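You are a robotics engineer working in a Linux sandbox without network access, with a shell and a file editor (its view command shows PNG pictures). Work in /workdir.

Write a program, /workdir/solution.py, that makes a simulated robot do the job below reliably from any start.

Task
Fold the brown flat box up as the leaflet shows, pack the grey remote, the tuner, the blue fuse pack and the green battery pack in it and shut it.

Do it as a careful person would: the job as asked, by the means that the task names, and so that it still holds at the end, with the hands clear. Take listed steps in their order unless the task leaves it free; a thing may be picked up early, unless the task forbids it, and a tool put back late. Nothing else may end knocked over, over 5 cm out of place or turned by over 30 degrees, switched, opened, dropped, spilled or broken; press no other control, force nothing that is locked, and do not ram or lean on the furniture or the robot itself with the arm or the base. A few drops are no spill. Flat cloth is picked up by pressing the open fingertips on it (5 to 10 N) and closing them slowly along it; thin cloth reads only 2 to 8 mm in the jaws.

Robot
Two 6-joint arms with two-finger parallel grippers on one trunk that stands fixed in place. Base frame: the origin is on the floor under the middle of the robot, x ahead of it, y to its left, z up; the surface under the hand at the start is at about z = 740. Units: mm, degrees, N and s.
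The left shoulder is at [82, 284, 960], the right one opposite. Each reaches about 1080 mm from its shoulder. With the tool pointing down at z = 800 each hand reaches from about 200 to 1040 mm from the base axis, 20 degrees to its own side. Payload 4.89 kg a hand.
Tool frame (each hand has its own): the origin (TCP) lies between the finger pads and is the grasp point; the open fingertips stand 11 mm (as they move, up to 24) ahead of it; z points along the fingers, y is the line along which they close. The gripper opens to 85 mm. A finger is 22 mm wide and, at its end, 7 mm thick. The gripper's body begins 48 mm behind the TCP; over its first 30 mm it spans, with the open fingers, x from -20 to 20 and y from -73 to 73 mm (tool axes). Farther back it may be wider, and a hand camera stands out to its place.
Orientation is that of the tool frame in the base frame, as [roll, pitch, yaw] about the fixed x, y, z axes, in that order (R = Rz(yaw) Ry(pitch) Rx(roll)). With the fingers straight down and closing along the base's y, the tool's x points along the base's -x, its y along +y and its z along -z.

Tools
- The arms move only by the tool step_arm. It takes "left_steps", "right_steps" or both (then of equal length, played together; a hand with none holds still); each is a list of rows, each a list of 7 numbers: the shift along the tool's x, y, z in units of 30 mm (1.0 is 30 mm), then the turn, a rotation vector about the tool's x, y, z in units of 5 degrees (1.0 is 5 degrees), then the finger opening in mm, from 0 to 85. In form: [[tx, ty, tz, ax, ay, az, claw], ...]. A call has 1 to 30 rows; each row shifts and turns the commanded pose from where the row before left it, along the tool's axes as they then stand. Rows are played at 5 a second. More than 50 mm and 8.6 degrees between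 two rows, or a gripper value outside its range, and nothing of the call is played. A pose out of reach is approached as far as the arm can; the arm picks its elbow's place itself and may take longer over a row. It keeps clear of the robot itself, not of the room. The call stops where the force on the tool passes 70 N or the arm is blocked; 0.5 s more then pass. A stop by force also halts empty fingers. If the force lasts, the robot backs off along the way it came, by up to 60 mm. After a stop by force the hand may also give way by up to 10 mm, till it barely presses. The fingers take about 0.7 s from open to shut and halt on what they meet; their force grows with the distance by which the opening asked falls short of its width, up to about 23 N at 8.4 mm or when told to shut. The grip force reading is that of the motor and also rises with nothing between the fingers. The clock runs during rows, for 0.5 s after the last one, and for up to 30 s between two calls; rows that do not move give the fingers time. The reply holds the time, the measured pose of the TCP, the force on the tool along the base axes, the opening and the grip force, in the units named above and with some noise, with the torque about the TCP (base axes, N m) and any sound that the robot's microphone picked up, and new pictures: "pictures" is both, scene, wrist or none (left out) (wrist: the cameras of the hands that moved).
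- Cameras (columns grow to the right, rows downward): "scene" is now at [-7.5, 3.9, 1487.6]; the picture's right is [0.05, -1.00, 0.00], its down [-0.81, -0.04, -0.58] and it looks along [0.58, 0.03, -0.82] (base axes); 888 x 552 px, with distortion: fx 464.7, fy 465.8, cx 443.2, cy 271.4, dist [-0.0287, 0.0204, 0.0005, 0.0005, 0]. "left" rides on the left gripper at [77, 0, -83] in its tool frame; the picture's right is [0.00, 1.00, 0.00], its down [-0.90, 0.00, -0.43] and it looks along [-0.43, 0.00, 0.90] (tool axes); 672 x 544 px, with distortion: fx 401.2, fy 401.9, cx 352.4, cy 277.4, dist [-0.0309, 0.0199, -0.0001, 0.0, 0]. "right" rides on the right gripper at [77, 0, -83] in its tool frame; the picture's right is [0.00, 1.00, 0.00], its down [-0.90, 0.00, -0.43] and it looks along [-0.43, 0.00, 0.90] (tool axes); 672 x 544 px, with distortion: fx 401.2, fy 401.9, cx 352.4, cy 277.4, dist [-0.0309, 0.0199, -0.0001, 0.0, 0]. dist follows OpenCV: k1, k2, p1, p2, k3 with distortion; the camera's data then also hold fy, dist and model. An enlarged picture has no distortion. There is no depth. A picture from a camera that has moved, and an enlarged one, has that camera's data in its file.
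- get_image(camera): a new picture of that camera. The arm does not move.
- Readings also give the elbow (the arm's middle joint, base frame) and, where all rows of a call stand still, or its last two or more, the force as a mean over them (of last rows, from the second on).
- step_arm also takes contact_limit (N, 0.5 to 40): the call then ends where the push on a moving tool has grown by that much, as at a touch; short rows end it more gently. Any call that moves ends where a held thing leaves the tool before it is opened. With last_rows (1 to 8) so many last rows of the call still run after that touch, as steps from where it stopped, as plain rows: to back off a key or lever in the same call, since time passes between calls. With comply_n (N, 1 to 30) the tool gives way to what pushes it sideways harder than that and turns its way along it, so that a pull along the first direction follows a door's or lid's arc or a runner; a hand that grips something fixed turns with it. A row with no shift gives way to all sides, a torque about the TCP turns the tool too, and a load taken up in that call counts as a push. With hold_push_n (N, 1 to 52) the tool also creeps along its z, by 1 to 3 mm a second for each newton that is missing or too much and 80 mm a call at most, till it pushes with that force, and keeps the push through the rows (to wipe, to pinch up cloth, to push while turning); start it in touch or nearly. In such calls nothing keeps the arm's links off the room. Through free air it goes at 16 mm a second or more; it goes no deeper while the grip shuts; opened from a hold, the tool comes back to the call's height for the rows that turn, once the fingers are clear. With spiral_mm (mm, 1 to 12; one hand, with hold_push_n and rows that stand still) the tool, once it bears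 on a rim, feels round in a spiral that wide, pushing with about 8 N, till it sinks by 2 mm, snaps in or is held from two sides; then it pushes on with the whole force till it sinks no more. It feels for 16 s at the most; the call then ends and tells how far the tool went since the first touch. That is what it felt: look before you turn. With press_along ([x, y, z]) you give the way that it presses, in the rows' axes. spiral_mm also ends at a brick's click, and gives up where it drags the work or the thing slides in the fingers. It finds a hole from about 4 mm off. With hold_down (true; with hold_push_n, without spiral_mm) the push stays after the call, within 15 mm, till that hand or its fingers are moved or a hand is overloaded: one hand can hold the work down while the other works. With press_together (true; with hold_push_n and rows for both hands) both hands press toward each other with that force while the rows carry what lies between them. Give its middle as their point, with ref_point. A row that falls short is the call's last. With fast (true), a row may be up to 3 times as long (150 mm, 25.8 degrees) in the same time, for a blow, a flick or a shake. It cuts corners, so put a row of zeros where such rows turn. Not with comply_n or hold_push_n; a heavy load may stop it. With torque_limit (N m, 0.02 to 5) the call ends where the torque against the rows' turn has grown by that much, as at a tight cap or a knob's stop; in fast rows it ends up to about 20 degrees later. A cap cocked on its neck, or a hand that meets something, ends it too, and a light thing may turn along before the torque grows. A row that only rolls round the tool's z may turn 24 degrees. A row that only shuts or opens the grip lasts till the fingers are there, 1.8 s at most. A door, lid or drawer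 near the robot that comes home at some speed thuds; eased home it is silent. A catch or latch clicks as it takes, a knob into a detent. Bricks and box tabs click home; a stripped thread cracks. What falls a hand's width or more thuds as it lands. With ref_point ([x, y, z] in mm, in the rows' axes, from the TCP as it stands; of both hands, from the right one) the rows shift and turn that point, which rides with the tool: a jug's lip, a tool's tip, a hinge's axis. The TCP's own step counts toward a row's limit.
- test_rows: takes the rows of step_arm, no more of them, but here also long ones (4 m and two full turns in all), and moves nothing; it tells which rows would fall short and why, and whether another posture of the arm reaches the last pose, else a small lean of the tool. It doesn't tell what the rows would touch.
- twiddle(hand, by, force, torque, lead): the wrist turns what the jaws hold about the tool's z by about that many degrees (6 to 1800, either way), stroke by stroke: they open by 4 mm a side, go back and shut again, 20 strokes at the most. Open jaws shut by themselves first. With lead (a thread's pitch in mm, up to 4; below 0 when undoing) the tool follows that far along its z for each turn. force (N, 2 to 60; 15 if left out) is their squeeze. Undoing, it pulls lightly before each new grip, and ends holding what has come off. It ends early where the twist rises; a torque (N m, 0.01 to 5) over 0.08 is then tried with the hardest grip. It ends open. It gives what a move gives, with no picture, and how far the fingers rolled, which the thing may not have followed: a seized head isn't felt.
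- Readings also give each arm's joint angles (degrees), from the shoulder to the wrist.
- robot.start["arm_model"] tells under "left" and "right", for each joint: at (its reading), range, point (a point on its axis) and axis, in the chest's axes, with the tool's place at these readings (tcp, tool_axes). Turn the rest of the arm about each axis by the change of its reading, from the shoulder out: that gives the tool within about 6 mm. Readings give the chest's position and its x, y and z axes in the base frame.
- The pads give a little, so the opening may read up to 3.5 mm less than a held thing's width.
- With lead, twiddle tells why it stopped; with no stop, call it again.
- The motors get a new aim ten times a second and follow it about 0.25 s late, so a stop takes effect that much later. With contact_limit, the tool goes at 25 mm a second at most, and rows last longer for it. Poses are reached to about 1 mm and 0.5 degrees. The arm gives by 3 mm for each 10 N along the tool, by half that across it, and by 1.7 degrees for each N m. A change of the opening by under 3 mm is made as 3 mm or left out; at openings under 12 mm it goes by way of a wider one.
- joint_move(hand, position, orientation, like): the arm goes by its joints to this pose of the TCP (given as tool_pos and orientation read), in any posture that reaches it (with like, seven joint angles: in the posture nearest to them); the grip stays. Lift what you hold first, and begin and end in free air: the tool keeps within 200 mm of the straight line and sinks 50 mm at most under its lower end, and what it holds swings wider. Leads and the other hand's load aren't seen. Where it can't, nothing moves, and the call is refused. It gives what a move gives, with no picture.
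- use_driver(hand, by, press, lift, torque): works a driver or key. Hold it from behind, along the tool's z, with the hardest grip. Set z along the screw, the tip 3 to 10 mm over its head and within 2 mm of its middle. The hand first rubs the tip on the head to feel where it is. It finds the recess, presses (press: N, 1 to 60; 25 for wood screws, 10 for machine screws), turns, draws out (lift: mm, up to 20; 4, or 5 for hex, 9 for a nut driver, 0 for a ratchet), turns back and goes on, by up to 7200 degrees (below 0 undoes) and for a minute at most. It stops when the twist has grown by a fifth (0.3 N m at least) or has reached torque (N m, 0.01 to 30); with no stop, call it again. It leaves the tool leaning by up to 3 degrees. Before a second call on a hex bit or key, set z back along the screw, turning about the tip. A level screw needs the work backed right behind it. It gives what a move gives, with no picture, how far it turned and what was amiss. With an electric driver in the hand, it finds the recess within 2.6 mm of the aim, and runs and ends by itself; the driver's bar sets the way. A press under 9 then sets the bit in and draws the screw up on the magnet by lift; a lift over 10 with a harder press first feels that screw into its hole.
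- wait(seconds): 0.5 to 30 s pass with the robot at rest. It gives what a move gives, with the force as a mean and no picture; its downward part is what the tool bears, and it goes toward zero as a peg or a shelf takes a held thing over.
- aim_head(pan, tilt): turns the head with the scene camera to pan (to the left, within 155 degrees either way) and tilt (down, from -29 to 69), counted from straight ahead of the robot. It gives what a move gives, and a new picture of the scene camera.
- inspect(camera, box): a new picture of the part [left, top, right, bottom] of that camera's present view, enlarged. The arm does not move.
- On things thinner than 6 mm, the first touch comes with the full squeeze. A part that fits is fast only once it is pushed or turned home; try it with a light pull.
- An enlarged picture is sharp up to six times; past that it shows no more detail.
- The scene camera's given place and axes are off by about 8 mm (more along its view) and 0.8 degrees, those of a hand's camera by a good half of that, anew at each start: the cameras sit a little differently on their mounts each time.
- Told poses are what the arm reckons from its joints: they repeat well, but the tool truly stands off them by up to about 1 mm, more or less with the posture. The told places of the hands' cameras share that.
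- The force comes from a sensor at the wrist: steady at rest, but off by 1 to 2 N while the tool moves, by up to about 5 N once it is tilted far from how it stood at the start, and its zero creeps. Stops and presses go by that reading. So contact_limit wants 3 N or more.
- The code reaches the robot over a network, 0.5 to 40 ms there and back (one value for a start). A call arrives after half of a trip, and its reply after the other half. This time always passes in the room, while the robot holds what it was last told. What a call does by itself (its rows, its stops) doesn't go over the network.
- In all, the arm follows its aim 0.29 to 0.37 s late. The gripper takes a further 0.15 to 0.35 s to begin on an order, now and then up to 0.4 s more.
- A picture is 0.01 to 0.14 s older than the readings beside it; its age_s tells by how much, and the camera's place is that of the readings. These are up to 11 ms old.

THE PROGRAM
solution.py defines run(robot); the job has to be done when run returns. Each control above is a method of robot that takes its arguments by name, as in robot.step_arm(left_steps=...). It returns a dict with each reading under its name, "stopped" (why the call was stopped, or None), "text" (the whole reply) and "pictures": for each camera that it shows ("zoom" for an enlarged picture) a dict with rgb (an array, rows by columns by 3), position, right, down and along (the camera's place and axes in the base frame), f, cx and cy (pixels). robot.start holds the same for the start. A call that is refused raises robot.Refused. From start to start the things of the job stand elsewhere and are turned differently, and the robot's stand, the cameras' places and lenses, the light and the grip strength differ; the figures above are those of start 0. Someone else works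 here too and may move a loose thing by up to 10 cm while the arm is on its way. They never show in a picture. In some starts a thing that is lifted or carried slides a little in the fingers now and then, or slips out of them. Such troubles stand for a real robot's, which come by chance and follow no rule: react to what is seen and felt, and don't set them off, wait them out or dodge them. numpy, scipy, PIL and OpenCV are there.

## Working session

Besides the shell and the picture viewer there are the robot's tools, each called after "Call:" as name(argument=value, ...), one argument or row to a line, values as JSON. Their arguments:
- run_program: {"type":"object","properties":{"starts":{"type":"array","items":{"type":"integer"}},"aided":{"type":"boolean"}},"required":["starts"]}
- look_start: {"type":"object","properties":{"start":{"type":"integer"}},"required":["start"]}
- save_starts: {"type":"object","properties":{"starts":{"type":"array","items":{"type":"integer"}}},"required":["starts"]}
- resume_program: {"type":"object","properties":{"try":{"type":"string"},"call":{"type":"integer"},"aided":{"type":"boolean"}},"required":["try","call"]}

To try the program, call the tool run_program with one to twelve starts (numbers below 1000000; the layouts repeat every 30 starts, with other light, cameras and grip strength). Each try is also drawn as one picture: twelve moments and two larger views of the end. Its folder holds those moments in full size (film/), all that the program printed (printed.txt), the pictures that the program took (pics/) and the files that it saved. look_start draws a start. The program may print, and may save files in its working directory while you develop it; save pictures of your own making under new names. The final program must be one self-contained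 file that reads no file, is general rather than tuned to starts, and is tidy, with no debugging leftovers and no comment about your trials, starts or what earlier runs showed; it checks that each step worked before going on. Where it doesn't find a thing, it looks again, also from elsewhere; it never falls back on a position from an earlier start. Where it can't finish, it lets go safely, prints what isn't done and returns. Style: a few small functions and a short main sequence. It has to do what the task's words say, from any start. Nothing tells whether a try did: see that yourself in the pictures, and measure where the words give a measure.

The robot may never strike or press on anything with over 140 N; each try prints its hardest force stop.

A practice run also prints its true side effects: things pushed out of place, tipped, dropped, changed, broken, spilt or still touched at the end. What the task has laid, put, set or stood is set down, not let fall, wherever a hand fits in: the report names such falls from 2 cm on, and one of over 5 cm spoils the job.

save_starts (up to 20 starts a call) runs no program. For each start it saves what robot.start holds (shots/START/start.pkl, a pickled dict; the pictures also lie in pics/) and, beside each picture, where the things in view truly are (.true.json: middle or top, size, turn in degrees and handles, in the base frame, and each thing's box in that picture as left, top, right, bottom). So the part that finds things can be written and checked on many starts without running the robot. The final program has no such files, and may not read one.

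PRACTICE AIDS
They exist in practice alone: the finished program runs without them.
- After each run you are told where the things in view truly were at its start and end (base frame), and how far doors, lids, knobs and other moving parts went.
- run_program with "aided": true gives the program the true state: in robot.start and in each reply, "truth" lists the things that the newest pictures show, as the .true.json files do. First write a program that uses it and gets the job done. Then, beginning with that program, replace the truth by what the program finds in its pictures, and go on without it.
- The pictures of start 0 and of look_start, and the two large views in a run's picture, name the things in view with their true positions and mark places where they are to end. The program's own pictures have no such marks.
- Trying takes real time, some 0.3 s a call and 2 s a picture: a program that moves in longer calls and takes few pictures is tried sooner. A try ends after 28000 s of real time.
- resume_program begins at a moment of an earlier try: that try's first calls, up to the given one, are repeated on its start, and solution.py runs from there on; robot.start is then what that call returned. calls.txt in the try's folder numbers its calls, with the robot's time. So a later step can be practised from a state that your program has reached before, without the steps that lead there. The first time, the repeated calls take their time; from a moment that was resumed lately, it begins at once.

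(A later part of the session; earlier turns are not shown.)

View /workdir/ends_064.png

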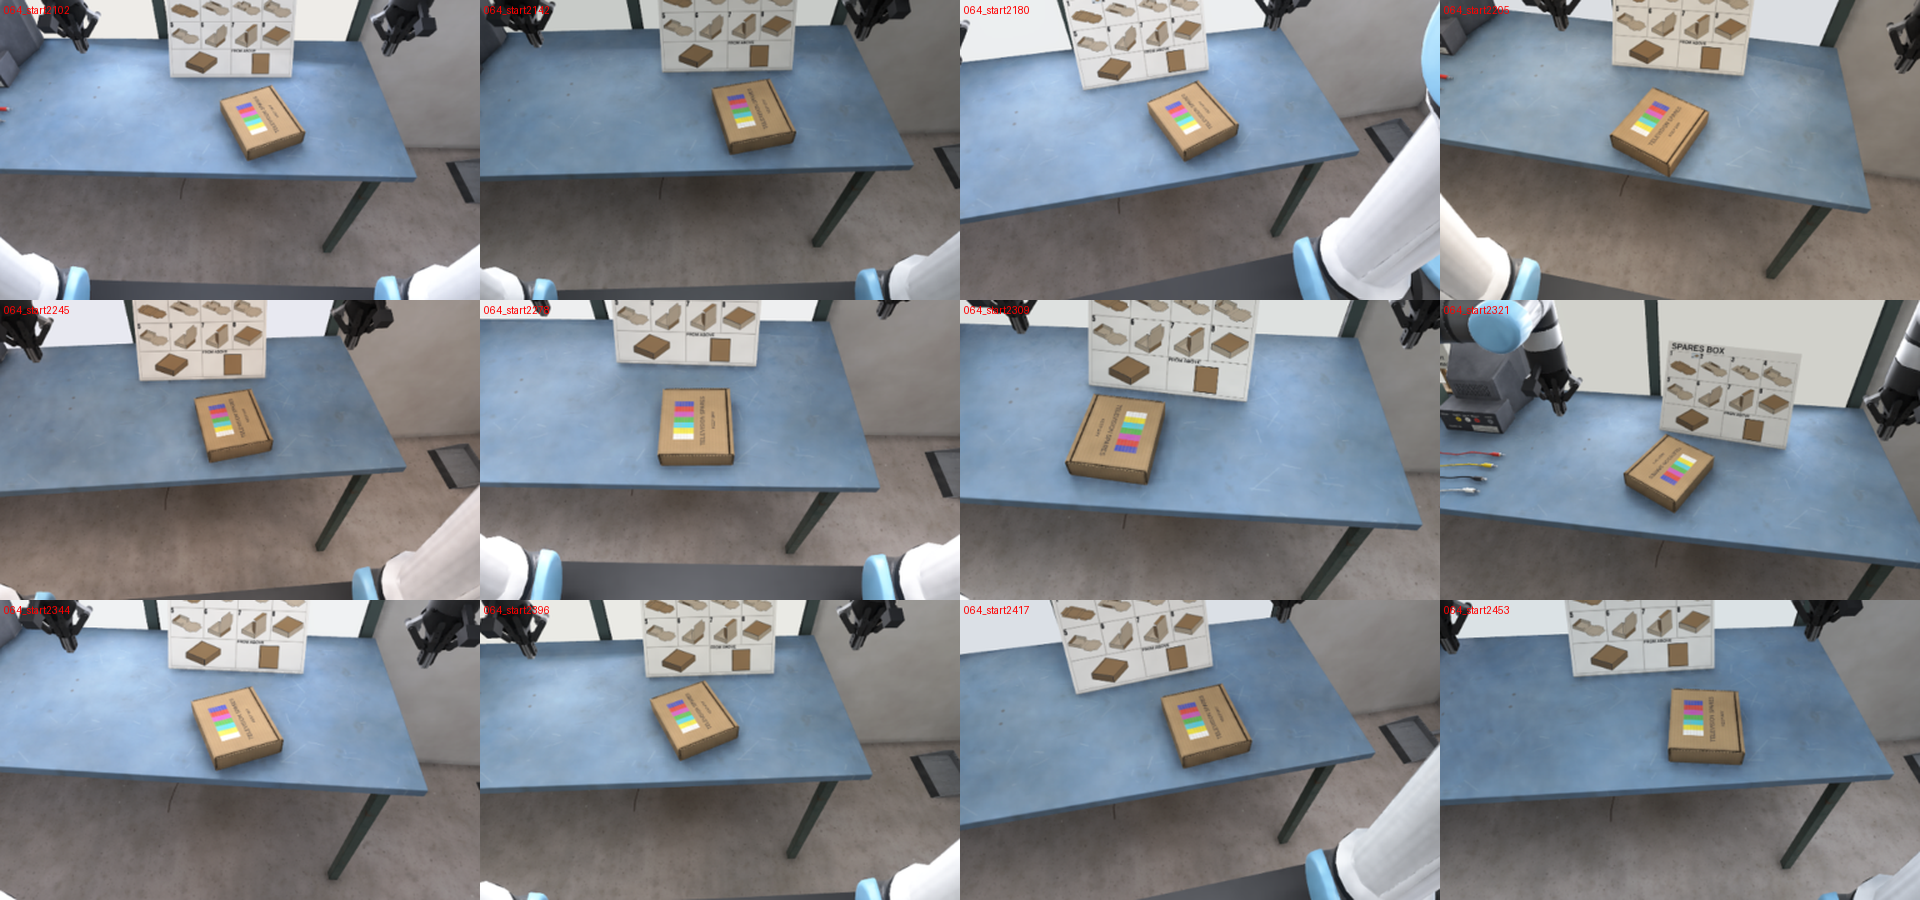

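```bash
cd /workdir && for d in runs/064_start*; do cmp -s $d/solution.py solution.py && echo -n "same " || echo -n "DIFF "; done; echo
```

```text
same same same same same same same same same same same same 
```

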